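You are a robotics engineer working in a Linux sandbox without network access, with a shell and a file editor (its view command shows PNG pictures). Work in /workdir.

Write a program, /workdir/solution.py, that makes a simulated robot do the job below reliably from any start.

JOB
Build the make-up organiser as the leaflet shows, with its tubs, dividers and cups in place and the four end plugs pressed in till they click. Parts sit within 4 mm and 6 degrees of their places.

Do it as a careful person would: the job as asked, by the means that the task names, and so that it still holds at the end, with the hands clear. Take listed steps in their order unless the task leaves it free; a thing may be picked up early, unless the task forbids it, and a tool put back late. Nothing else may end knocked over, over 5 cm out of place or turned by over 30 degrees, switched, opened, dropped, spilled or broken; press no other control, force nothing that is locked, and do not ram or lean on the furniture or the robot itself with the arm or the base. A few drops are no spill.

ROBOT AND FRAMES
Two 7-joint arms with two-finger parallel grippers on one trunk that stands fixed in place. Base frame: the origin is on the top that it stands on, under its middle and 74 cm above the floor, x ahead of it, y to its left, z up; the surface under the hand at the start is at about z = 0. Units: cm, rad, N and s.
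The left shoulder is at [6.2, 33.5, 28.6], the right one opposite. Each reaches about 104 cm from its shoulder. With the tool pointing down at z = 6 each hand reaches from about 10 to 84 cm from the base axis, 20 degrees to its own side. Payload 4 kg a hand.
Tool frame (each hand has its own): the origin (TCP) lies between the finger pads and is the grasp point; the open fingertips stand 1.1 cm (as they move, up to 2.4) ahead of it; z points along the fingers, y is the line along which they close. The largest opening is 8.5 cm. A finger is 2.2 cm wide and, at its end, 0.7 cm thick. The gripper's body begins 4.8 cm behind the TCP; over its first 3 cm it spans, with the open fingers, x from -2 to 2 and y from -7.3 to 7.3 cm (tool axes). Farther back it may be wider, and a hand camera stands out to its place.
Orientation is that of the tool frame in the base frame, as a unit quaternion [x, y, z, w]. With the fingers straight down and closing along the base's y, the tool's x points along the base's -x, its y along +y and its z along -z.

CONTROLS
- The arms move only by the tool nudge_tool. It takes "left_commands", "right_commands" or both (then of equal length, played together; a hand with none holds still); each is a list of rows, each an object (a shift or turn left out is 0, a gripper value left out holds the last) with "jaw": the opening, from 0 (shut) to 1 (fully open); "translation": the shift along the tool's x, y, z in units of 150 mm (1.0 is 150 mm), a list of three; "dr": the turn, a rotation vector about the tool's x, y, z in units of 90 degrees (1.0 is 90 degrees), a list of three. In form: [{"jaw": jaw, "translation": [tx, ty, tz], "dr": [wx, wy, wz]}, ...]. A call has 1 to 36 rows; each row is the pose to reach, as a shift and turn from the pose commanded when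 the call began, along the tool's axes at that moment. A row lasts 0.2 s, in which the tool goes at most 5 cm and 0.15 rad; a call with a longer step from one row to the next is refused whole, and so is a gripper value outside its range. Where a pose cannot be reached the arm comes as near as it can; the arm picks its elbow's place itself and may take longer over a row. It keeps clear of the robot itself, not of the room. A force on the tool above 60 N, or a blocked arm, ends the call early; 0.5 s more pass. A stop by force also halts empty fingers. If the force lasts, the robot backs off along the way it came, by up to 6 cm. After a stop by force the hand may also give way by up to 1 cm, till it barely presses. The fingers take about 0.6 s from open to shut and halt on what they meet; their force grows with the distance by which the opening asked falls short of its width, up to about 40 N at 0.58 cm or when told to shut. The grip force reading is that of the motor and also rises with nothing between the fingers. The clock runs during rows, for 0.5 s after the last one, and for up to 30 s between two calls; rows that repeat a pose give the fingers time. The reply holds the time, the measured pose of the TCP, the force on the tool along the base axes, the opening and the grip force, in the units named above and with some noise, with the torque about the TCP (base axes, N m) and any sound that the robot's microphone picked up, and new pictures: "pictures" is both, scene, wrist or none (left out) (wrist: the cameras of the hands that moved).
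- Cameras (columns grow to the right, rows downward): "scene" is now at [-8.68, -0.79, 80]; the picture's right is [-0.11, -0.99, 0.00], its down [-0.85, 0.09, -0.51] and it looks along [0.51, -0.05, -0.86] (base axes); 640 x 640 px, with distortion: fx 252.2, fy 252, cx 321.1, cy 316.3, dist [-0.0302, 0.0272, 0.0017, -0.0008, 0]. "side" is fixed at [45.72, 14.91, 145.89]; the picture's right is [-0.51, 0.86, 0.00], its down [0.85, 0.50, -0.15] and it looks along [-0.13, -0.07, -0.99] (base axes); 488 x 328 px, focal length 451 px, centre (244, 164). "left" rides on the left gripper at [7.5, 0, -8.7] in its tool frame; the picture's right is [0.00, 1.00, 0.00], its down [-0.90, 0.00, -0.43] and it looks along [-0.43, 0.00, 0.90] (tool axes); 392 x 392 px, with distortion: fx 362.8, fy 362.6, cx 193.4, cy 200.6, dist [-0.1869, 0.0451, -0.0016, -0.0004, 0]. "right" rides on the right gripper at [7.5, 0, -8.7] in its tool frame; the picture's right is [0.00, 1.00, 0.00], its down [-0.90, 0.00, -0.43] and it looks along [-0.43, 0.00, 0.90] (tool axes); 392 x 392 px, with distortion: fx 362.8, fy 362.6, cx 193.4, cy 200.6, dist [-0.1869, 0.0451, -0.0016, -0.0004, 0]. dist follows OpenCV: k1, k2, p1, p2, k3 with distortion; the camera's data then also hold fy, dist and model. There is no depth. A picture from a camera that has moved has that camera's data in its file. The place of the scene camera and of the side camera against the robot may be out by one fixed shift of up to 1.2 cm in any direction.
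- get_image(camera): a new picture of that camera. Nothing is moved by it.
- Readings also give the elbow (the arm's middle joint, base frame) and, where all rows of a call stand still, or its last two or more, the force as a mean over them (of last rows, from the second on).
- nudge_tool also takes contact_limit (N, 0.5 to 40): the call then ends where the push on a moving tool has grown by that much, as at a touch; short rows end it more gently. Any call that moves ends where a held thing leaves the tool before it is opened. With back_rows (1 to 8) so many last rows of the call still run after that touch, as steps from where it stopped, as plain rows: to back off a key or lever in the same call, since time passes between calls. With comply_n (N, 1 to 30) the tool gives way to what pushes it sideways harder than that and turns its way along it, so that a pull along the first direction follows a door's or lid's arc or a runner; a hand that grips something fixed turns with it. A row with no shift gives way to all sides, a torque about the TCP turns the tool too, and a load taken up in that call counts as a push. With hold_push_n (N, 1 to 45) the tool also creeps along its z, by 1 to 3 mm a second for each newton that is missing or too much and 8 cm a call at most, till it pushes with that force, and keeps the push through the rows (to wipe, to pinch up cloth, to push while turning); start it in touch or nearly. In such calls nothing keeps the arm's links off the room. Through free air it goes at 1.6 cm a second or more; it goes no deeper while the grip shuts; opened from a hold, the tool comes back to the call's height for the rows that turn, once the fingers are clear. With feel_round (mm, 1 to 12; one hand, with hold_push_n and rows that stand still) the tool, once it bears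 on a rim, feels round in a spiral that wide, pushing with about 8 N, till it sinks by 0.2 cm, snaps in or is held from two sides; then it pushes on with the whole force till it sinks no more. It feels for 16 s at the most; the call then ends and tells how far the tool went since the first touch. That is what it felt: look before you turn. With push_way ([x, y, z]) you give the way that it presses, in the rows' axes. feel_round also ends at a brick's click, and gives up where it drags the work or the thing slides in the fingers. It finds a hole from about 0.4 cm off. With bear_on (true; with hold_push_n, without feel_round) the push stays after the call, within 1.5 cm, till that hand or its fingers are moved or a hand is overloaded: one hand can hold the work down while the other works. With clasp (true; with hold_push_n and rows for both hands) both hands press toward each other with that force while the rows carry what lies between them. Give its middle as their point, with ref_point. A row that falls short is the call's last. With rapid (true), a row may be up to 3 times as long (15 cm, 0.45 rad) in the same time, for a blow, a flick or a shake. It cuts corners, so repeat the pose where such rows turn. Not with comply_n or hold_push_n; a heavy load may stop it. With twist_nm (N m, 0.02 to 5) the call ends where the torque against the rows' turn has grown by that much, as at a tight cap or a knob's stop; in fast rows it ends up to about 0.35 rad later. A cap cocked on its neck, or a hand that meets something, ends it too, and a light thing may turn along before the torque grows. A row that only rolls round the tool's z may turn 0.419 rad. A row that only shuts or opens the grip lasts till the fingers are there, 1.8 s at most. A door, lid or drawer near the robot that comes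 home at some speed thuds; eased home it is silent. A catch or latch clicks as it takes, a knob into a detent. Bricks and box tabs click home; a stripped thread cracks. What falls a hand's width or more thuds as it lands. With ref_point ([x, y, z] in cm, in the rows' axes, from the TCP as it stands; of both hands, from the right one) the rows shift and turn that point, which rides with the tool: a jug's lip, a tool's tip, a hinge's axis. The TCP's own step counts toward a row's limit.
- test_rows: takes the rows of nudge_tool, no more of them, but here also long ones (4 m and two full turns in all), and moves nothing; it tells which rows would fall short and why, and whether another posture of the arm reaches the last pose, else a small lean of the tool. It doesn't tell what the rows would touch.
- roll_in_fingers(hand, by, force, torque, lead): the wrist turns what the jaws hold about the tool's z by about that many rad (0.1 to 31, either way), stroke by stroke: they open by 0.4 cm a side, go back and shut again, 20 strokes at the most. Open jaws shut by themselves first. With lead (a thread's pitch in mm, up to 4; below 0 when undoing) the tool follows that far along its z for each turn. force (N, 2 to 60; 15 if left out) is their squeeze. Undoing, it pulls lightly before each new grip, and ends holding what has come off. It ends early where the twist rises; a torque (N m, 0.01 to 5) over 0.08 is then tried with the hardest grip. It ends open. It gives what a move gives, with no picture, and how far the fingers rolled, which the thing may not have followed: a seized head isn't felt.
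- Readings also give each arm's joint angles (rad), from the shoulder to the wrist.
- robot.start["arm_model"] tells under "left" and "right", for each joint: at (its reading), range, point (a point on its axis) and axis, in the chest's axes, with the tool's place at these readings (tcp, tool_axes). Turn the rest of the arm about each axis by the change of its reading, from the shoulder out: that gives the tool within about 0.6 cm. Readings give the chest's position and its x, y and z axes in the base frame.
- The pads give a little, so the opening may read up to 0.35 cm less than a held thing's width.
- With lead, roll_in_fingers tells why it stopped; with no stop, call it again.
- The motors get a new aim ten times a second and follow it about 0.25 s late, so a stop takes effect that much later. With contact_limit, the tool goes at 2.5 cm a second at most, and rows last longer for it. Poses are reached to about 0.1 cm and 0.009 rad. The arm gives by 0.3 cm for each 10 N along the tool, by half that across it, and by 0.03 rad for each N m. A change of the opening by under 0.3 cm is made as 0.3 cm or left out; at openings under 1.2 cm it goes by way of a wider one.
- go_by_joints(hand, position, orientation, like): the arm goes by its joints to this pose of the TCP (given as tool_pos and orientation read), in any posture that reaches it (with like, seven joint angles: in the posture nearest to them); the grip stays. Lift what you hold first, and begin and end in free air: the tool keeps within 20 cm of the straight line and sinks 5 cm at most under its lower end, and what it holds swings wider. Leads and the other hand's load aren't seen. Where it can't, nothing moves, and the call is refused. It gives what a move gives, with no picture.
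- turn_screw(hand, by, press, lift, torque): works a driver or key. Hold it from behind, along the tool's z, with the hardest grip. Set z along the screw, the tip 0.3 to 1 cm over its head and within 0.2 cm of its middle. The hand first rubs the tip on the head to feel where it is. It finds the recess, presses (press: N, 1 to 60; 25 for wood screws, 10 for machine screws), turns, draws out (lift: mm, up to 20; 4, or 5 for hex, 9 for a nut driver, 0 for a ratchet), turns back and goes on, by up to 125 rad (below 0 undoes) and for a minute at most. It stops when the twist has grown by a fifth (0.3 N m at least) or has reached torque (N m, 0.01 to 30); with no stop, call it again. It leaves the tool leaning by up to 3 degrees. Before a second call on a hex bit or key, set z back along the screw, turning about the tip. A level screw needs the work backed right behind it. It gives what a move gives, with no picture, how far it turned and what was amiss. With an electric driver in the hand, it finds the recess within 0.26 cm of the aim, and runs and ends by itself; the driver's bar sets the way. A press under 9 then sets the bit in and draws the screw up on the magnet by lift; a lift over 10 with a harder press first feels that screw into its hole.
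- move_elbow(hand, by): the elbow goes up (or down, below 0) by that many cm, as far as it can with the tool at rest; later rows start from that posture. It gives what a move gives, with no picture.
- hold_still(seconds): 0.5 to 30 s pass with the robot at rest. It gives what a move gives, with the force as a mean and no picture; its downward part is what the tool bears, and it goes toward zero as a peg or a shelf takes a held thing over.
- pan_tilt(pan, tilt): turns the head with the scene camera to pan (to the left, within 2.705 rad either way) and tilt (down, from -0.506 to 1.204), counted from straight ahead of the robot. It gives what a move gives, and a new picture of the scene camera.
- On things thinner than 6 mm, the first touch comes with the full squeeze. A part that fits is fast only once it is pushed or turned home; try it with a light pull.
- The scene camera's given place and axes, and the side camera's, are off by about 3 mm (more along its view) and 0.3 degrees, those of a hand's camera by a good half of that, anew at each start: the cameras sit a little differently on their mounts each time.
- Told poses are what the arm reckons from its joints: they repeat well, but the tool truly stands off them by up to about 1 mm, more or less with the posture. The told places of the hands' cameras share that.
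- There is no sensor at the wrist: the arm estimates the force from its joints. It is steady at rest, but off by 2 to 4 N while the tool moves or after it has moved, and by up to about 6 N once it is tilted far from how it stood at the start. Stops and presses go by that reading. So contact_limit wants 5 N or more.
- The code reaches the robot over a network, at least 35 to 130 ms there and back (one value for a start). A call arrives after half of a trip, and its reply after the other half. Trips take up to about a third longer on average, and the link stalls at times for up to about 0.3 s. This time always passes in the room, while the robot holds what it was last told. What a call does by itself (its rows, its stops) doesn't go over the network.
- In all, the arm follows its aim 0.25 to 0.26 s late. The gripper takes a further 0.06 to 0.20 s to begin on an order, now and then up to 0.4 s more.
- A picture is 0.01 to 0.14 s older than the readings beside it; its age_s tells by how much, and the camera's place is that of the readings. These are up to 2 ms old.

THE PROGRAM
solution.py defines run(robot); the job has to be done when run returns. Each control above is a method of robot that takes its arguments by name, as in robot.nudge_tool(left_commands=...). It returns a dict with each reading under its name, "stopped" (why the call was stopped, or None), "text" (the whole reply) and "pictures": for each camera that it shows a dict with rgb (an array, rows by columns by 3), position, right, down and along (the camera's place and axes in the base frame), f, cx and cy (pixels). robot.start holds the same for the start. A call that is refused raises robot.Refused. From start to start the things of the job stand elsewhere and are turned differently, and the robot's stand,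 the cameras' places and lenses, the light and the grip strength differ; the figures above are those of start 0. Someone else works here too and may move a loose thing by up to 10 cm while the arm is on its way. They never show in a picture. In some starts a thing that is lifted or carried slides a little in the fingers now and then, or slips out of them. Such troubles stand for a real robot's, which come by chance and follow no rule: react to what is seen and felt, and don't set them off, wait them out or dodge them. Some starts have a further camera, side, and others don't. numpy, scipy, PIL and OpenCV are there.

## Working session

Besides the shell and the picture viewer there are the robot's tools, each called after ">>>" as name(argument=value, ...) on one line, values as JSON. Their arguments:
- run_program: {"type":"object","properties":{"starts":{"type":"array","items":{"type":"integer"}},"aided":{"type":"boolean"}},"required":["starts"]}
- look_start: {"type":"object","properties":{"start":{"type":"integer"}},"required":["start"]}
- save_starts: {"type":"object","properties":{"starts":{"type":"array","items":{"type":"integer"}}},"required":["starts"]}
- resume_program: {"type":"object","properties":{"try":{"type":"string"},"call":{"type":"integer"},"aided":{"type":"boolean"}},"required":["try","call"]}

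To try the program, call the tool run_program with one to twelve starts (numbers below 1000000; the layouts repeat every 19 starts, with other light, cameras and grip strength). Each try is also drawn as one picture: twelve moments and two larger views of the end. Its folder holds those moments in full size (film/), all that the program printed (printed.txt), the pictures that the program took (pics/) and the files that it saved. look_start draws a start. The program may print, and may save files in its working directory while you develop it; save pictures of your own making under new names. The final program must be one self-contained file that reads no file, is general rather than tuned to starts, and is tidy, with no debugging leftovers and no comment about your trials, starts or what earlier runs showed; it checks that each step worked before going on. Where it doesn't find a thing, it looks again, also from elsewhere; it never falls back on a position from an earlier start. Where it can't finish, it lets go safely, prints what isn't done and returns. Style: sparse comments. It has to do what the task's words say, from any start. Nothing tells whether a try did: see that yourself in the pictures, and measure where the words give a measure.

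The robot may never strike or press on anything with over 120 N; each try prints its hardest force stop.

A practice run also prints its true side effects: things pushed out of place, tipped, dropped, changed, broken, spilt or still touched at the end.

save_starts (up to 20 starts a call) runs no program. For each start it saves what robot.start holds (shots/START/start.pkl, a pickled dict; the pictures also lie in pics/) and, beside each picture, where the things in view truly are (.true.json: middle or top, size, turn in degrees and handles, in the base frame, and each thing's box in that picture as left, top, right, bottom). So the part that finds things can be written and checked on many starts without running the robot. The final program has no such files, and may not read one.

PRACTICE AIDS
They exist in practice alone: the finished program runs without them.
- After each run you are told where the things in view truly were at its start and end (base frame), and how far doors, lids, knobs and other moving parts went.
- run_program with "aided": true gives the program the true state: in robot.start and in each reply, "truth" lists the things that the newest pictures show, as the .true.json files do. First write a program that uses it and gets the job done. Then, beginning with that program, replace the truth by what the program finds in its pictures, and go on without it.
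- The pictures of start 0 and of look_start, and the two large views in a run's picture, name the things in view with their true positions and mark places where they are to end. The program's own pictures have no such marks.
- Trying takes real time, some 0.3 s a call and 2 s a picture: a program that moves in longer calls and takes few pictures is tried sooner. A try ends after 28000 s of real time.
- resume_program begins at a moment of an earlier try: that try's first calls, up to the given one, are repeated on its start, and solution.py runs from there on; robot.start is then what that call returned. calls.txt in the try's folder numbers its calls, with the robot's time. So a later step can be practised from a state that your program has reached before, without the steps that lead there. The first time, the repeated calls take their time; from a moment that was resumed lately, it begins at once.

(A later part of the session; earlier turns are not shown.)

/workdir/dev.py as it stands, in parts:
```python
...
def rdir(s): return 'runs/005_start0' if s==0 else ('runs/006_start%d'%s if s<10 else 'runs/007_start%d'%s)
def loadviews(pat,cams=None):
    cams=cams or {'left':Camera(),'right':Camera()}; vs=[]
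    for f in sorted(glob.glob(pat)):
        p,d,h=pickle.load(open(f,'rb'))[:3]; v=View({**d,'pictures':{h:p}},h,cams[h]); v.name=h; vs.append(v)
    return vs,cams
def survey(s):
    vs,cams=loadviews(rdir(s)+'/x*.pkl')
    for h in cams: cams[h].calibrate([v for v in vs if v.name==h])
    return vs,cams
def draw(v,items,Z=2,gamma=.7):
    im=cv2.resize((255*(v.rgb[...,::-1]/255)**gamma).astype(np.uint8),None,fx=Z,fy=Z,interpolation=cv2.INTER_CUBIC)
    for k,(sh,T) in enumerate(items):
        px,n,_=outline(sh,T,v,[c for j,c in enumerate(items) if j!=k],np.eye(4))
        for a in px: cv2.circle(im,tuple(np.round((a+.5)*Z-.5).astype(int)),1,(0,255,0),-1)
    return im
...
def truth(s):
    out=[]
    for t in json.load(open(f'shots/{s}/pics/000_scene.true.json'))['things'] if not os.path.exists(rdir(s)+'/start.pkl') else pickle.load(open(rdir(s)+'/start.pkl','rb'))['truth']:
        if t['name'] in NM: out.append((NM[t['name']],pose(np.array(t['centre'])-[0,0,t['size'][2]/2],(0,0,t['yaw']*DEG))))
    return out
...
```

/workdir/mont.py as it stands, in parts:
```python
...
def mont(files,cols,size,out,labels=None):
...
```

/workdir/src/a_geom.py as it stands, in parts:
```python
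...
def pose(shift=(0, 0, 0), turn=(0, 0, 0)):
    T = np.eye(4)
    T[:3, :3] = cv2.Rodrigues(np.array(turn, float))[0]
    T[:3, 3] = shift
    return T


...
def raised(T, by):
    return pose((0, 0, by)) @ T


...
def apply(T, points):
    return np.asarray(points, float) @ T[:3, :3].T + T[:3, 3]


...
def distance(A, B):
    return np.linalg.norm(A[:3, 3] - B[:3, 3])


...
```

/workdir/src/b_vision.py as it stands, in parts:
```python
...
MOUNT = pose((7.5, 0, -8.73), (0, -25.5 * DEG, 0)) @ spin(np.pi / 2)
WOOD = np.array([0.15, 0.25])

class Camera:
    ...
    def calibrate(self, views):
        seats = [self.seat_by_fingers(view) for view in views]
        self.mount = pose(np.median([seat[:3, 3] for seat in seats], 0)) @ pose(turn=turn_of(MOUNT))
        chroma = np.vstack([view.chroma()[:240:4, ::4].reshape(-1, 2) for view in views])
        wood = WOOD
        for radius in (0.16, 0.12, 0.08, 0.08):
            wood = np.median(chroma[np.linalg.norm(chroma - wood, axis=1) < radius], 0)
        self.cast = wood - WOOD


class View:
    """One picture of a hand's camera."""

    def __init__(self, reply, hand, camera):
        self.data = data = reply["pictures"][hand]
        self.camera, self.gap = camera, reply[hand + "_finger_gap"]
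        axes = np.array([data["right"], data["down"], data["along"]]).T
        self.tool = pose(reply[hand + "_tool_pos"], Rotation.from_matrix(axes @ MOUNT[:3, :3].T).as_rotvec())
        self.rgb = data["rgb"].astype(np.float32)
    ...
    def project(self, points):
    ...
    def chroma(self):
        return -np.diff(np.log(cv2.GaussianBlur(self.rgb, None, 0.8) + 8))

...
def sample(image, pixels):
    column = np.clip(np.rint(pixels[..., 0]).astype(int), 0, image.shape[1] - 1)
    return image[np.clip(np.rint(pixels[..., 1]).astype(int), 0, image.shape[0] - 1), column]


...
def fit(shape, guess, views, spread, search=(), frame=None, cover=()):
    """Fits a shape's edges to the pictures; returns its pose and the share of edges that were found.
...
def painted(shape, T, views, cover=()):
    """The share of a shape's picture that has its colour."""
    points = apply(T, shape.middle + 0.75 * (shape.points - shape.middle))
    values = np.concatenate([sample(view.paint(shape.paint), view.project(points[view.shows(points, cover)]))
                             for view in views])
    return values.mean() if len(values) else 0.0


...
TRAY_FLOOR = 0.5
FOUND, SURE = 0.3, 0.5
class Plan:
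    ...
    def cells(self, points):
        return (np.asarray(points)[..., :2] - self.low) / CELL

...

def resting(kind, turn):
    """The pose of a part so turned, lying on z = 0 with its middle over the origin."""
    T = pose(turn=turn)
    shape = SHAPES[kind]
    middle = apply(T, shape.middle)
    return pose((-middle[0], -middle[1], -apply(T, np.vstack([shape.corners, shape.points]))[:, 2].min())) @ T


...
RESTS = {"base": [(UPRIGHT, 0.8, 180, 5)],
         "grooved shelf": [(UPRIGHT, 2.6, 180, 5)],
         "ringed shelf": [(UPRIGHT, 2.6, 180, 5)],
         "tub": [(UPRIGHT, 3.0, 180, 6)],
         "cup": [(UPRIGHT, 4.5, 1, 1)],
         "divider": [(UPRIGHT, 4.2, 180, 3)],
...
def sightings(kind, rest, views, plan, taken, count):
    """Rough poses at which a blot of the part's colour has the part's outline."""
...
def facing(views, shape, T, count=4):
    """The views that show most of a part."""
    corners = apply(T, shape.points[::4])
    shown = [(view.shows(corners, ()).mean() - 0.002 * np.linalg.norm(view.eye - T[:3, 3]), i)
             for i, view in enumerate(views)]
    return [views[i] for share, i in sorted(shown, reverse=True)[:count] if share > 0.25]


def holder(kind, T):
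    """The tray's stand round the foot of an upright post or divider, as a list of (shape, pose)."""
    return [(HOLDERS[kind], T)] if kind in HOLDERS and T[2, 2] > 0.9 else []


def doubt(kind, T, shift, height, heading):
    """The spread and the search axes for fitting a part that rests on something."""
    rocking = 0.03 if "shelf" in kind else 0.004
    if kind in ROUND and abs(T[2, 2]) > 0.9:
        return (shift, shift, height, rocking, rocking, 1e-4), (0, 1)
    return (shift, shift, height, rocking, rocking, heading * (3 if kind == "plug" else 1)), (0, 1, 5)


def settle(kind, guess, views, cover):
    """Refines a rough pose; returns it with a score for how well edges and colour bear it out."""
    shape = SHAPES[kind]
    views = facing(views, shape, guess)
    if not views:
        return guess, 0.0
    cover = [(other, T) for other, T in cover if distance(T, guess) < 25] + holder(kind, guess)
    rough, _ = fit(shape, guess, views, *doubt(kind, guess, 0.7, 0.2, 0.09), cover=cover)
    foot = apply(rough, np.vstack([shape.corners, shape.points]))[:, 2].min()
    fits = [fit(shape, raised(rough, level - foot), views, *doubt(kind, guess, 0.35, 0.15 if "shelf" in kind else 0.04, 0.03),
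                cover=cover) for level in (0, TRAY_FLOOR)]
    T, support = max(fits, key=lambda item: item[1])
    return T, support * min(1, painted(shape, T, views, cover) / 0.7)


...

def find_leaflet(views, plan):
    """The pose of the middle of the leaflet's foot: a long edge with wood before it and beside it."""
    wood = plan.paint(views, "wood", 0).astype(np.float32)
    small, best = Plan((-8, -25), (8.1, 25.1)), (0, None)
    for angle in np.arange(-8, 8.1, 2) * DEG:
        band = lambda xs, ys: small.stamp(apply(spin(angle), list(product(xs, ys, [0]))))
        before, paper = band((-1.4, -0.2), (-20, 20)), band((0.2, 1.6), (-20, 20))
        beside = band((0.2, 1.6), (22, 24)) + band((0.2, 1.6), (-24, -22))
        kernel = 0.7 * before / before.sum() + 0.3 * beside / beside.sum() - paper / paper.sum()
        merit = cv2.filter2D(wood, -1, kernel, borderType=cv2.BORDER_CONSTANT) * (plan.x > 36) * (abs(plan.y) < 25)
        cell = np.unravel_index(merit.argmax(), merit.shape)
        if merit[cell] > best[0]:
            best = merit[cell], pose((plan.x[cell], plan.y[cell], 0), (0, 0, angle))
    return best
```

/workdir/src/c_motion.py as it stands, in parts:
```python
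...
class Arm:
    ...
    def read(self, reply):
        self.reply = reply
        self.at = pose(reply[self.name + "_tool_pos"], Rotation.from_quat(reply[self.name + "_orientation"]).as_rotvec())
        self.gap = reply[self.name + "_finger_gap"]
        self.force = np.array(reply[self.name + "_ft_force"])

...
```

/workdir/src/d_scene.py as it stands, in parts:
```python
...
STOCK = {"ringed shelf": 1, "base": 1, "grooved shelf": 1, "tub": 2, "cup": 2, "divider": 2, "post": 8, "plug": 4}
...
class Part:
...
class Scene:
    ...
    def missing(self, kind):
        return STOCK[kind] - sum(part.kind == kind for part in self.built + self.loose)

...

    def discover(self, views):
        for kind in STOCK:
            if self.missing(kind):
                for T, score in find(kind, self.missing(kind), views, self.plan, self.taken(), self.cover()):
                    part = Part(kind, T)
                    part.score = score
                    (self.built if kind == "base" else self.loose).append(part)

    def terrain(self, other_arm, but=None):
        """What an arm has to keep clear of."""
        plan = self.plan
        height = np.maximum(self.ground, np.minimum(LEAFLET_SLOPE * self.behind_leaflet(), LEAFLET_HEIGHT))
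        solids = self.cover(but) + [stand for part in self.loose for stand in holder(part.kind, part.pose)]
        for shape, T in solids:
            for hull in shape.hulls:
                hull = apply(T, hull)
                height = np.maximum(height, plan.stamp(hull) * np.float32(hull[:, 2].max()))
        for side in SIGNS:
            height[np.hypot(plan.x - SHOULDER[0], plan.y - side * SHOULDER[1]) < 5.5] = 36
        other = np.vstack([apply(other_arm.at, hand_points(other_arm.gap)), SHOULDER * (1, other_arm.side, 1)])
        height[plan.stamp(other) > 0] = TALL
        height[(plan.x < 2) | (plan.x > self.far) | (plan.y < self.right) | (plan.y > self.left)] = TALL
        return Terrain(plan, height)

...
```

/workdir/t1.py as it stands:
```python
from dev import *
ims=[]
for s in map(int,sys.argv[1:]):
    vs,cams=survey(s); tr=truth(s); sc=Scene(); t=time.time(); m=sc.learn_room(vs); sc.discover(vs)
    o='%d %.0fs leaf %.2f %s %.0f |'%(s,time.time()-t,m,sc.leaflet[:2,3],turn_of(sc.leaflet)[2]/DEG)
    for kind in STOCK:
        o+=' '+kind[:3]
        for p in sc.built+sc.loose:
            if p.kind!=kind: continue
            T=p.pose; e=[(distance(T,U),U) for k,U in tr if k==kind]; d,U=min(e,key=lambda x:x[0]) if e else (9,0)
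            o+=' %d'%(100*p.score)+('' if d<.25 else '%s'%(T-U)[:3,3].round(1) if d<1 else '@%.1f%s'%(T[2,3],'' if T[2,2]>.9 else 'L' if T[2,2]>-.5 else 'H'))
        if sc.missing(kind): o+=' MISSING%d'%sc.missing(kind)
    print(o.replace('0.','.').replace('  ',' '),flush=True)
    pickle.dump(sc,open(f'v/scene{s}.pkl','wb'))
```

View /workdir/start0/pics/000_scene.png

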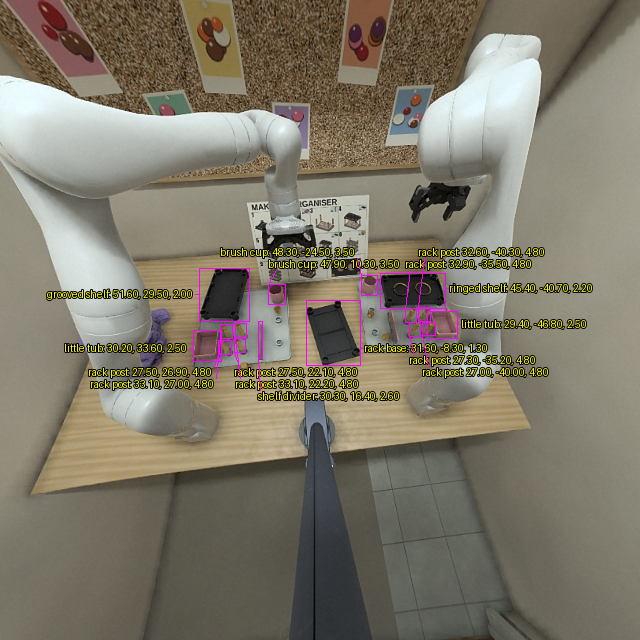

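```bash
cd /workdir && cat solution.py mont.py exlib.py; ls runs runs/005_start0; cat runs/005_start0/calls.txt | cut -c1-200 | head -30
```

```text
import numpy as np, cv2, pickle, time
from scipy.spatial.transform import Rotation as Rot
np.set_printoptions(precision=2,suppress=True,linewidth=200)
def down(yaw=0.0,pitch=0.0):
    R=np.array([[-1.,0,0],[0,1,0],[0,0,-1]])
    return Rot.from_euler('z',yaw,degrees=True).as_matrix()@Rot.from_euler('y',-pitch,degrees=True).as_matrix()@R
class Ex:
    def __init__(s,robot):
        s.r=robot; s.last=robot.start; s.n=0
    def pose(s,h):
        return np.array(s.last[h+'_tool_pos']),Rot.from_quat(s.last[h+'_orientation']).as_matrix()
    def go(s,h,p=None,R=None,jaw=None,step=4.0,hold=0,**kw):
        p0,R0=s.pose(h)
        p=p0 if p is None else np.array(p,float); R=R0 if R is None else R
        d=R0.T@(p-p0); w=Rot.from_matrix(R0.T@R).as_rotvec()
        n=max(1,int(np.ceil(max(np.linalg.norm(d)/step,np.linalg.norm(w)/0.14))))
        rows=[]
        for i in list(range(1,n+1))+[n]*hold:
            r={'translation':list(d*i/n/15),'dr':list(w*i/n/(np.pi/2))}
            if jaw is not None: r['jaw']=jaw
            rows.append(r)
        s.last=s.r.nudge_tool(**{h+'_commands':rows},**kw)
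        q,Q=s.pose(h)
        print(h,'go',p,'got',q,'ang %.2f'%np.degrees(Rot.from_matrix(Q.T@R).magnitude()),'F',s.last[h+'_ft_force'],'gap',s.last[h+'_finger_gap'],s.last[h+'_finger_force'],'stop',s.last['stopped'],'t',s.last['t'])
        return s.last
    def snap(s,h,name):
        s.last=s.r.nudge_tool(**{h+'_commands':[{},{}]},pictures='wrist')
        s.n+=1
        pickle.dump((s.last['pictures'][h],{k:v for k,v in s.last.items() if k!='pictures'},h),open(f'x{s.n:02d}_{name}.pkl','wb'))
    def pic(s,c,name=None):
        r=s.r.get_image(camera=c); p=r['pictures'][c]
        s.n+=1
        pickle.dump((p,s.last if False else {k:v for k,v in s.last.items() if k!='pictures'},r.get('truth')),open(f'x{s.n:02d}_{name or c}.pkl','wb'))
        return r
    def cam_to(s,h,target,dist,yaw=0,pitch=0):
        R=down(yaw,pitch); a=R@np.array([-.431,0,.902])
        c=np.array(target)-a*dist
        return s.go(h,c-R@np.array([7.5,0,-8.7]),R)
def rv(w): return Rot.from_rotvec(w).as_matrix()
def ik(p,R,side):
    M=np.diag([1,side,1]); p=M@p; R=M@R@M
    d=p-30.95*R[:,2]-[6,33,28.58]; D=np.linalg.norm(d); a,b=42.08,31.43
    az=np.arctan2(d[1],d[0]); q4=np.pi-np.arccos((a*a+b*b-D*D)/(2*a*b)); q2=np.arctan2(np.hypot(*d[:2]),d[2])-np.arccos((a*a+D*D-b*b)/(2*a*D))
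    W=(rv([0,0,az])@rv([0,q2+q4,0])).T@R@rv([0,0,np.pi])
    q5,q6,q7=Rot.from_matrix(W).as_euler('ZYZ')
    return [-az,q2,0.,q4,q5,q6,q7]
def run(robot):
    e=Ex(robot)
    pickle.dump(robot.start,open('start.pkl','wb'))
    for h,s in(('left',1),('right',-1)):
        p,R=e.pose(h); e.go(h,[min(p[0],42),p[1],37])
    for h,s in(('left',1),('right',-1)):
        p=np.array([38,s*40.,35]); R=down(s*90,-25); q=ik(p,R,s)
        e.last=robot.go_by_joints(hand=h,position=list(p),orientation=list(Rot.from_matrix(R).as_quat()),like=[float(x) for x in q])
        print(np.array(q),e.last[h+'_joint angles'],e.pose(h)[0],e.last['t'],e.last['stopped'])
    for h,s in(('left',1),('right',-1)):
        for x,y in((30,44),(48,46),(46,26),(42,8),(28,8),(30,26)):
            e.go(h,[x,s*y+s*3,34],down(s*90,-25),hold=1); e.snap(h,h); print(e.last[h+'_joint angles'])
        e.go(h,[38,s*40,35])
import sys,cv2,numpy as np
def mont(files,cols,size,out,labels=None):
    ims=[]
    for i,f in enumerate(files):
        im=cv2.imread(f) if isinstance(f,str) else f
        if im is None: im=np.zeros((size,size,3),np.uint8)
        s=size/max(im.shape[:2]); im=cv2.resize(im,None,fx=s,fy=s,interpolation=cv2.INTER_AREA if s<1 else cv2.INTER_CUBIC)
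        c=np.zeros((size,size,3),np.uint8); c[:im.shape[0],:im.shape[1]]=im[:size,:size]
        cv2.putText(c,str(labels[i] if labels else (f[-24:] if isinstance(f,str) else i)),(4,16),0,0.5,(0,255,255),1)
        ims.append(c)
    while len(ims)%cols: ims.append(np.zeros_like(ims[0]))
    cv2.imwrite(out,np.vstack([np.hstack(ims[i:i+cols]) for i in range(0,len(ims),cols)]))
if __name__=='__main__':
    mont(sys.argv[4:],int(sys.argv[1]),int(sys.argv[2]),sys.argv[3])
import numpy as np, cv2, pickle, time
from scipy.spatial.transform import Rotation as Rot
np.set_printoptions(precision=2,suppress=True,linewidth=200)
def down(yaw=0.0,pitch=0.0):
    R=np.array([[-1.,0,0],[0,1,0],[0,0,-1]])
    return Rot.from_euler('z',yaw,degrees=True).as_matrix()@Rot.from_euler('y',-pitch,degrees=True).as_matrix()@R
class Ex:
    def __init__(s,robot):
        s.r=robot; s.last=robot.start; s.n=0
    def pose(s,h):
        return np.array(s.last[h+'_tool_pos']),Rot.from_quat(s.last[h+'_orientation']).as_matrix()
    def go(s,h,p=None,R=None,jaw=None,step=4.0,hold=0,**kw):
        p0,R0=s.pose(h)
        p=p0 if p is None else np.array(p,float); R=R0 if R is None else R
        d=R0.T@(p-p0); w=Rot.from_matrix(R0.T@R).as_rotvec()
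        n=max(1,int(np.ceil(max(np.linalg.norm(d)/step,np.linalg.norm(w)/0.14))))
        rows=[]
        for i in list(range(1,n+1))+[n]*hold:
            r={'translation':list(d*i/n/15),'dr':list(w*i/n/(np.pi/2))}
            if jaw is not None: r['jaw']=jaw
            rows.append(r)
        s.last=s.r.nudge_tool(**{h+'_commands':rows},**kw)
        q,Q=s.pose(h)
        print(h,'go',p,'got',q,'ang %.2f'%np.degrees(Rot.from_matrix(Q.T@R).magnitude()),'F',s.last[h+'_ft_force'],'gap',s.last[h+'_finger_gap'],s.last[h+'_finger_force'],'stop',s.last['stopped'],'t',s.last['t'])
        return s.last
    def snap(s,h,name):
        s.last=s.r.nudge_tool(**{h+'_commands':[{},{}]},pictures='wrist')
        s.n+=1
        pickle.dump((s.last['pictures'][h],{k:v for k,v in s.last.items() if k!='pictures'},h),open(f'x{s.n:02d}_{name}.pkl','wb'))
    def pic(s,c,name=None):
        r=s.r.get_image(camera=c); p=r['pictures'][c]
        s.n+=1
        pickle.dump((p,s.last if False else {k:v for k,v in s.last.items() if k!='pictures'},r.get('truth')),open(f'x{s.n:02d}_{name or c}.pkl','wb'))
        return r
    def cam_to(s,h,target,dist,yaw=0,pitch=0):
        R=down(yaw,pitch); a=R@np.array([-.431,0,.902])
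        c=np.array(target)-a*dist
        return s.go(h,c-R@np.array([7.5,0,-8.7]),R)
runs:
002_start1
003_start0
004_start0
005_start0
006_start1
006_start2
006_start3
006_start4
006_start5
006_start6
006_start7
006_start8
006_start9
007_start10
007_start11
007_start12
007_start13
007_start14
007_start15
007_start16
007_start17
007_start18

runs/005_start0:
calls.txt
film
film.png
pics
printed.txt
solution.py
x01_left.pkl
x02_left.pkl
x03_left.pkl
x04_left.pkl
x05_left.pkl
x06_left.pkl
x07_right.pkl
x08_right.pkl
x09_right.pkl
x10_right.pkl
x11_right.pkl
x12_right.pkl
1 1.4 s nudge_tool
2 2.5 s nudge_tool
3 6.0 s go_by_joints
4 20.6 s go_by_joints
5 22.1 s nudge_tool
6 23.0 s nudge_tool
7 24.9 s nudge_tool
8 25.9 s nudge_tool
9 28.0 s nudge_tool
10 28.9 s nudge_tool
11 30.8 s nudge_tool
12 31.8 s nudge_tool
13 33.4 s nudge_tool
14 34.3 s nudge_tool
15 36.0 s nudge_tool
16 37.0 s nudge_tool
17 39.7 s nudge_tool
18 41.4 s nudge_tool
19 42.4 s nudge_tool
20 43.3 s nudge_tool
21 44.3 s nudge_tool
22 45.2 s nudge_tool
23 46.2 s nudge_tool
24 47.1 s nudge_tool
25 48.3 s nudge_tool
26 49.2 s nudge_tool
27 50.2 s nudge_tool
28 51.1 s nudge_tool
29 52.1 s nudge_tool
30 53.0 s nudge_tool
```

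```bash
cd /workdir && python3 - <<'E'
import re
p='src/b_vision.py'; s=open(p).read()
a=s.index('def settle('); b=s.index('def find_leaflet(')
s=s[:a]+'''def settle(kind, guess, views, cover, levels=(0, TRAY_FLOOR), shift=0.9):
    """Refines a rough pose; returns it with a score for how well edges and colour bear it out."""
    shape = SHAPES[kind]
    views = facing(views, shape, guess)
    if not views:
        return guess, 0.0
    cover = [(other, T) for other, T in cover if distance(T, guess) < 25]
    fits = []
    for level in levels:
        T = raised(guess, level - foot(kind, guess))
        fits.append(fit(shape, T, views, *doubt(kind, T, shift, 0.1, 0.09), cover=cover + holder(kind, T)))
    T = max(fits, key=lambda item: item[1])[0]
    cover += holder(kind, T)
    T, support = fit(shape, T, views, *doubt(kind, T, 0.3, 0.1, 0.03), cover=cover)
    return T, support * min(1, painted(shape, T, views, cover) / 0.7)


'''+s[b:]
s=s.replace('''def resting(kind, turn):
    """The pose of a part so turned, lying on z = 0 with its middle over the origin."""
    T = pose(turn=turn)
    shape = SHAPES[kind]
    middle = apply(T, shape.middle)
    return pose((-middle[0], -middle[1], -apply(T, np.vstack([shape.corners, shape.points]))[:, 2].min())) @ T
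''','''def foot(kind, T):
    """The height of a part's lowest point."""
    return apply(T, np.vstack([SHAPES[kind].corners, SHAPES[kind].points]))[:, 2].min()


def resting(kind, turn):
    """The pose of a part so turned, lying on z = 0 with its middle over the origin."""
    T = pose(turn=turn)
    middle = apply(T, SHAPES[kind].middle)
    return pose((-middle[0], -middle[1], -foot(kind, T))) @ T
''')
s=s.replace("* (plan.x > 36) * (abs(plan.y) < 25)","* (abs(plan.x - 50) < 14) * (abs(plan.y) < 25)")
open(p,'w').write(s)
p='src/d_scene.py'; s=open(p).read()
a=s.index('    def discover('); b=s.index('    def terrain(')
s=s[:a]+'''    def is_free(self, part):
        return all(np.linalg.norm((part.middle - other.middle)[:2]) > 1.5 for other in self.built + self.loose)

    def discover(self, views):
        """Adds the missing parts that the views clearly show; returns the doubtful sightings."""
        doubtful = []
        for rests, paint in product((slice(1), slice(1, None)), ("black", "pink", "gold")):
            kinds = [kind for kind in STOCK if SHAPES[kind].paint == paint and self.missing(kind)]
            count, taken, cover = sum(map(self.missing, kinds)) + 2, self.taken(), self.cover()
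            found = [(*settle(kind, guess, views, cover), kind) for kind in kinds for rest in RESTS[kind][rests]
                     for guess in sightings(kind, rest, views, self.plan, taken, count)]
            for T, score, kind in sorted(found, key=lambda item: -item[1]):
                part = Part(kind, T)
                part.score = score
                if score > FOUND and self.missing(kind) and not sample(self.taken(), self.plan.cells(part.middle)):
                    (doubtful if score < SURE else self.built if kind == "base" else self.loose).append(part)
        return [part for part in doubtful if self.missing(part.kind)]

'''+s[b:]
a=s.index('    def is_free('); b=s.index('    def discover(')
s=s[:a]+s[b:]
open(p,'w').write(s)
p='t1.py'; s=open(p).read()
s=s.replace("sc.discover(vs)","db=sc.discover(vs)").replace("    print(o.replace","    o+=' ?'+' '.join('%s%d%s'%(p.kind[:3],100*p.score,p.middle.round(0)) for p in db[:4])\n    print(o.replace")
open(p,'w').write(s)
E
(python3 t1.py 0 1 2 3 4 5 6 7 8 9 > v/a.txt &  python3 t1.py 10 11 12 13 14 15 16 17 18 > v/b.txt; wait); cat v/a.txt v/b.txt
```

```text
0 19s leaf .91 [55.2 -4.2] 0 | rin 75 bas 66[-.1 . -.3] gro 63 tub 82 74[.3 .1 . ] cup 74 73 div 68@.5 57 pos 73 72 70 70 69 69 67 67 plu 80@.5 77@.5 76@.5 69@.2 ?
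1 18s leaf .86 [49.8 1.4] 0 | rin 79 bas 63[-.4 -.1 -.2] gro 59[-.2 -.2 -.1] tub 84[-.1 -.1 -.3] 79[ .1 -.3 .1] cup 72[-.4 -.3 . ] 70 div 66@.5 61[-.4 -.1 -. ] pos 73 72 71 70 69 69 68 67 plu 72@.7 69@.0 63@.1 54@.1 ?
2 16s leaf .28 [ 46.8 -16.8] -6 | rin MISSING1 bas MISSING1 gro MISSING1 tub 80[-.  . -.6] 79 cup 74 74 div 65@.4 60 pos 76 73 71 70 68 68 67 65 plu 82@.6 81@.6 76@.0 75@.6 ?bas48[3. 9. 1.]
3 19s leaf .94 [5.2 .4] 0 | rin 78 bas 68 gro 65 tub 83[ .  . -.6] 83[ .1 . -.5] cup 76 73 div 73 67@.4 pos 77 74 73 73 72 72 71 70 plu 81@.6 78@.1 78@.5 76@.5 ?
4 19s leaf .94 [5.2 1.8] 0 | rin 77 bas 70 gro 64 tub 85[ .3 .1 -.4] 82[-. -.4 -.4] cup 75 74[ .2 -.1 .1] div 71 66@.5 pos 75 74 73 72 72 71 68 67 plu 80@.6 78@.6 77@.6 75@.5 ?
5 18s leaf .90 [55.2 5.2] 0 | rin 78 bas 68 gro 67 tub 81[ .2 -. -.1] 79[ .2 -.1 -.2] cup 77[ .2 -.1 .2] 74 div 70[ .2 -.1 -. ] 65@.5 pos 76 75 73 73[ .2 -.1 -.1] 71 70 69 67 plu 84@.7 83@.5 81@.6 79@.6 ?
6 19s leaf .93 [45.2 5.4] 0 | rin 80 bas 70 gro 64 tub 85[-. -.2 -.6] 78[ .  .2 -.6] cup 74 71 div 58@.5 57 pos 75 70 70 70 69 69 68 67 plu 78@.5 75@.5 75@.6 74@.2 ?
7 28s leaf .91 [55.2 1.6] 0 | rin 79 bas 70 gro 61 tub 82[ .3 -.3 -.2] 78[ .2 . -.5] cup 76 73 div 60@.5 58 pos 74 72 72 71 70 69 68 63 plu 81@.6 79@.6 78@.6 MISSING1 ?plu35[34. -3. 1.] plu35[34. -3. 1.] plu35[34. -4. 1.] plu32[34. -3. 1.]
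8 15s leaf .92 [45.2 -4.4] 0 | rin 77 bas 66 gro 63[ .1 .2 -.1] tub 84[ .2 .3 -.5] 78[-. -.2 -.7] cup 71 69 div 58@.4 56[ .1 .2 -.2] pos 70 67 67 66 64[ .1 .2 -.1] 63[ .1 .3 -.1] 63[ .1 .3 -.1] MISSING1 plu 79@.5 73@.5 72@-.0 71@.4 ?pos46[24. 32. 5.]
9 12s leaf .89 [5.4 5.6] 0 | rin 78 bas 62 gro 60[ .2 .2 -.2] tub 85[ .3 -.1 -.4] 80[ .4 .1 -. ] cup 73[ .2 .1 -. ] 70 div 66@.6 58 pos 73 71 71 69[ .1 .1 -.2] 69 68 68 68 plu 75@.4 73@-.1 66@.1 63@.6 ?
10 18s leaf .95 [5.2 .6] 0 | rin 76 bas 67 gro 63 tub 84[ .1 .4 -.6] 81[.2 .2 .2] cup 73 70 div 65@.5 62 pos 71 70 70 69 68 67 65 63 plu 79@.5 79@.6 79@.5 74@.5 ?
11 19s leaf .93 [49.2 -.6] 0 | rin 77 bas 69 gro 66 tub 83[-.  .2 -.5] 81[-. -.1 -.5] cup 77 75 div 70@.6 60 pos 74 73 71 71 71 71 70 69 plu 82@.5 80@.5 79@.7 78@.6 ?
12 18s leaf .91 [49.2 8.4] 0 | rin 79 bas 68 gro 65 tub 82[ . -. -.7] 76 cup 72 72 div 64 61@.5 pos 72 72 71 70 70 70 69 69[ .1 . -.3] plu 82@.6 78@.6 78@.6 75@.5 ?
13 18s leaf .89 [55.4 5. ] 0 | rin 77 bas 64 gro 64 tub 83[ .4 -.3 -.5] 73 cup 74 71 div 59@.4 58 pos 72 71 71 70 70 69 68 67 plu 74@-.1 72@.1 72@.6 71@-.0 ?
14 19s leaf .93 [55.2 5.4] 0 | rin 74 bas 65 gro 64 tub 80[ .3 -.2 -.4] 78[.3 .1 . ] cup 75 71 div 62 57@.5 pos 73 73 72 71 71 71 70 70 plu 84@.5 75@.5 73@.5 72@.0 ?
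15 18s leaf .91 [5.2 1.6] 0 | rin 79 bas 67 gro 62 tub 83[ .2 .1 -.4] 82[ .1 -.4 -.4] cup 77 73 div 67 65@.2 pos 81 76 73 72 71 70 69 69 plu 78@.5 78@.6 78@.0 77@.5 ?
16 19s leaf .94 [55.2 -4.2] 0 | rin 78 bas 69 gro 60 tub 85[ .2 . -.4] 77 cup 76 75 div 69 68@.5 pos 76 73 73 72 72 72 70 69 plu 82@.6 82@.5 82@.5 80@.5 ?
17 17s leaf .95 [5. 1.6] 0 | rin 77 bas 69[-.2 . -.2] gro 64 tub 81 74 cup 75 74 div 68 65@.5 pos 73 73 73 72 72 71 69 69 plu 83@.5 83@.5 82@.6 78@.6 ?
18 19s leaf .94 [5.2 5.4] 0 | rin 78 bas 67 gro 62 tub 83[ . -.2 -.6] 80[ .3 .1 -.1] cup 78 72 div 67 62@.4 pos 75 75 74 71 70 70 69 69 plu 81@.6 79@.5 76@.4 72@-.2 ?
```

```bash
cd /workdir && ls runs/004_start0/*.pkl | xargs -n1 basename | tr '\n' ' '; cat > t2.py <<'E'
from dev import *
vs,cams=survey(2)
sc=Scene()
ims=[v.rgb[...,::-1].astype(np.uint8) for v in vs]
w=sc.plan.paint(vs,'wood',0); b=sc.plan.paint(vs,'black',1)
ims=ims[:10]+[cv2.cvtColor((255*w).astype(np.uint8),8),cv2.cvtColor((255*b).astype(np.uint8),8)]
mont(ims,4,300,'v/o.png'); print([c.cast for c in cams.values()])
E
python3 t2.py
```

```text
x01_base.pkl x02_base.pkl x03_base.pkl x04_base.pkl x05_base.pkl x06_base.pkl x07_base.pkl x08_base.pkl x09_base.pkl x10_base.pkl x11_base.pkl x12_base.pkl x13_base.pkl x14_base.pkl x15_base.pkl x16_finger.pkl x17_finger.pkl x18_finger.pkl x19_finger.pkl x20_finger.pkl x21_plug.pkl x22_plug.pkl x23_plug.pkl x24_cup.pkl x25_cup.pkl x26_groo.pkl x27_groo.pkl x28_groo.pkl x29_groo.pkl x30_groo.pkl x31_groo.pkl x32_groo.pkl x33_tub.pkl x34_tub.pkl x35_post.pkl x36_post.pkl x37_div.pkl x38_div.pkl x39_div.pkl x40_ring.pkl x41_ring.pkl x42_ring.pkl x43_ring.pkl x44_ring.pkl x45_hand.pkl x46_hand.pkl x47_hand.pkl x48_hand.pkl [array([-0.05, -0.12]), array([0.08, 0.04])]
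```

View /workdir/v/o.png

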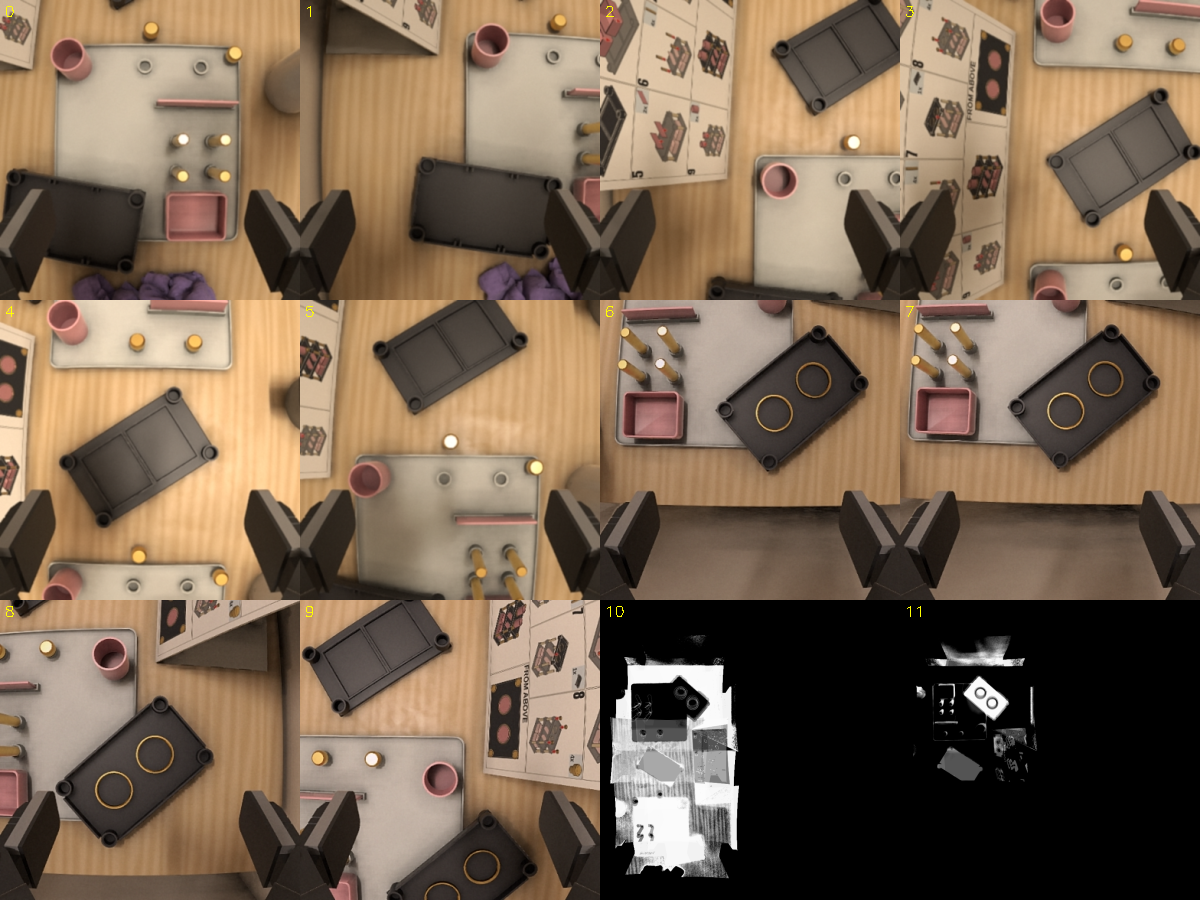

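```bash
cd /workdir && cat > t2.py <<'E'
from dev import *
from scipy.ndimage import maximum_filter
for s in range(19):
    vs,cams=loadviews(rdir(s)+'/x*.pkl'); o='%d'%s
    for h in cams:
        c=np.vstack([v.chroma()[:240:4,::4].reshape(-1,2) for v in vs if v.name==h])
        H=cv2.GaussianBlur(np.histogram2d(*c.T,120,[(-.4,.8)]*2)[0],None,1.5)/len(c)
        pk=np.argwhere((H==maximum_filter(H,7))&(H>H.max()*.12)); pk=sorted(pk,key=lambda p:-H[tuple(p)])[:3]
        o+=' | '+' '.join('%d,%d(%d)'%(p[0]-40,p[1]-40,1000*H[tuple(p)]) for p in pk)
    print(o)
E
python3 t2.py
```

```text
0 | 19,29(12) 5,8(12) | 4,7(12) 18,28(11)
1 | 13,22(11) -1,2(9) | 13,22(12) -1,2(11)
2 | 8,12(11) 22,34(11) | 8,7(14) 23,29(9)
3 | 2,5(10) 17,28(10) | 16,27(11) 1,6(10)
4 | 19,26(12) 5,4(9) | -1,5(11) 14,26(10)
5 | 19,25(12) 4,4(11) | 18,24(13) 3,3(10)
6 | 4,9(11) 18,30(9) 13,20(2) | 3,9(10) 17,30(9)
7 | 18,27(14) 4,6(9) | -1,2(14) 14,23(12)
8 | 3,7(10) 17,28(10) 12,18(2) | 0,7(12) 14,26(9)
9 | 12,21(12) -3,1(11) | 13,23(13) -1,4(11)
10 | 0,5(13) 14,26(12) | 17,27(12) 3,7(10)
11 | 20,33(12) 6,10(10) | 2,8(11) 16,30(10)
12 | 7,9(13) 21,31(9) | 4,8(11) 19,30(10)
13 | 3,10(12) 17,31(12) | 19,30(13) 4,9(12)
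14 | 14,26(13) -1,5(11) | 15,26(12) 0,5(12)
15 | 17,28(10) 3,7(9) | 2,7(12) 16,28(10)
16 | 19,33(13) 4,10(11) | 0,5(12) 14,26(12)
17 | 2,5(12) 16,26(10) | 5,7(14) 20,29(9)
18 | 18,31(11) 5,7(10) | 3,10(13) 18,31(11)
```

```bash
cd /workdir && python3 - <<'E'
p='src/b_vision.py'; s=open(p).read()
a=s.index('        wood = WOOD\n'); b=s.index('class View:')
s=s[:a]+'''        counts = cv2.GaussianBlur(np.histogram2d(*chroma.T, 120, [(-0.4, 0.8)] * 2)[0], None, 1.5)
        pairs = counts * np.roll(counts, np.rint(100 * (WOOD - TRAY)).astype(int), (0, 1))
        self.cast = (np.array(np.unravel_index(pairs.argmax(), pairs.shape)) - 39.5) / 100 - WOOD


'''+s[b:]
s=s.replace("WOOD = np.array([0.15, 0.25])","WOOD, TRAY = np.array([0.15, 0.25]), np.array([0.01, 0.04])")
open(p,'w').write(s)
E
cat > t2.py <<'E'
from dev import *
vs,cams=loadviews('runs/004_start0/x*.pkl')
cams['left'].calibrate([v for v in vs if v.name=='left' and v.gap>8][:8])
tr=truth(0); U=[T for k,T in tr if k=='tub' and T[1,3]>0][0]; print(U)
ims=[]
for v in vs[32:34]:
    T,su=fit(SHAPES['tub'],U,[v],(.3,.3,.001,.002,.002,.02),(0,1,5)); T2,su2=fit(SHAPES['tub'],U,[v],(.3,.3,.5,.002,.002,.02),(0,1,2)); print((T-U)[:3,3],su,(T2-U)[:3,3],su2)
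    im=draw(v,[(SHAPES['tub'],T)],4); c=(v.project(apply(T,[0,0,2]))*4).astype(int); ims.append(im[max(0,c[1]-450):c[1]+450,max(0,c[0]-450):c[0]+450])
mont(ims,2,800,'v/o.png')
E
python3 t2.py; python3 t1.py 2
```

```text
[[ 0.   1.   0.  30.2]
 [-1.   0.   0.  33.6]
 [ 0.   0.   1.   0.5]
 [ 0.   0.   0.   1. ]]
[-0.05  0.23  0.  ] 0.8462461523416847 [-0.05  0.25  0.04] 0.8575869352255608
[-0.04 -0.02  0.  ] 0.8358741665615741 [-0.06 -0.02 -0.42] 0.8944316867346069
2 11s leaf .90 [48.6 9.4] -2 | rin 79 bas 70 gro 67 tub 80[-.  . -.6] 79 cup 74 74 div 65@.4 60 pos 76 73 71 71 70 68 68 67 plu 82@.6 81@.6 76@.0 75@.6 ?
```

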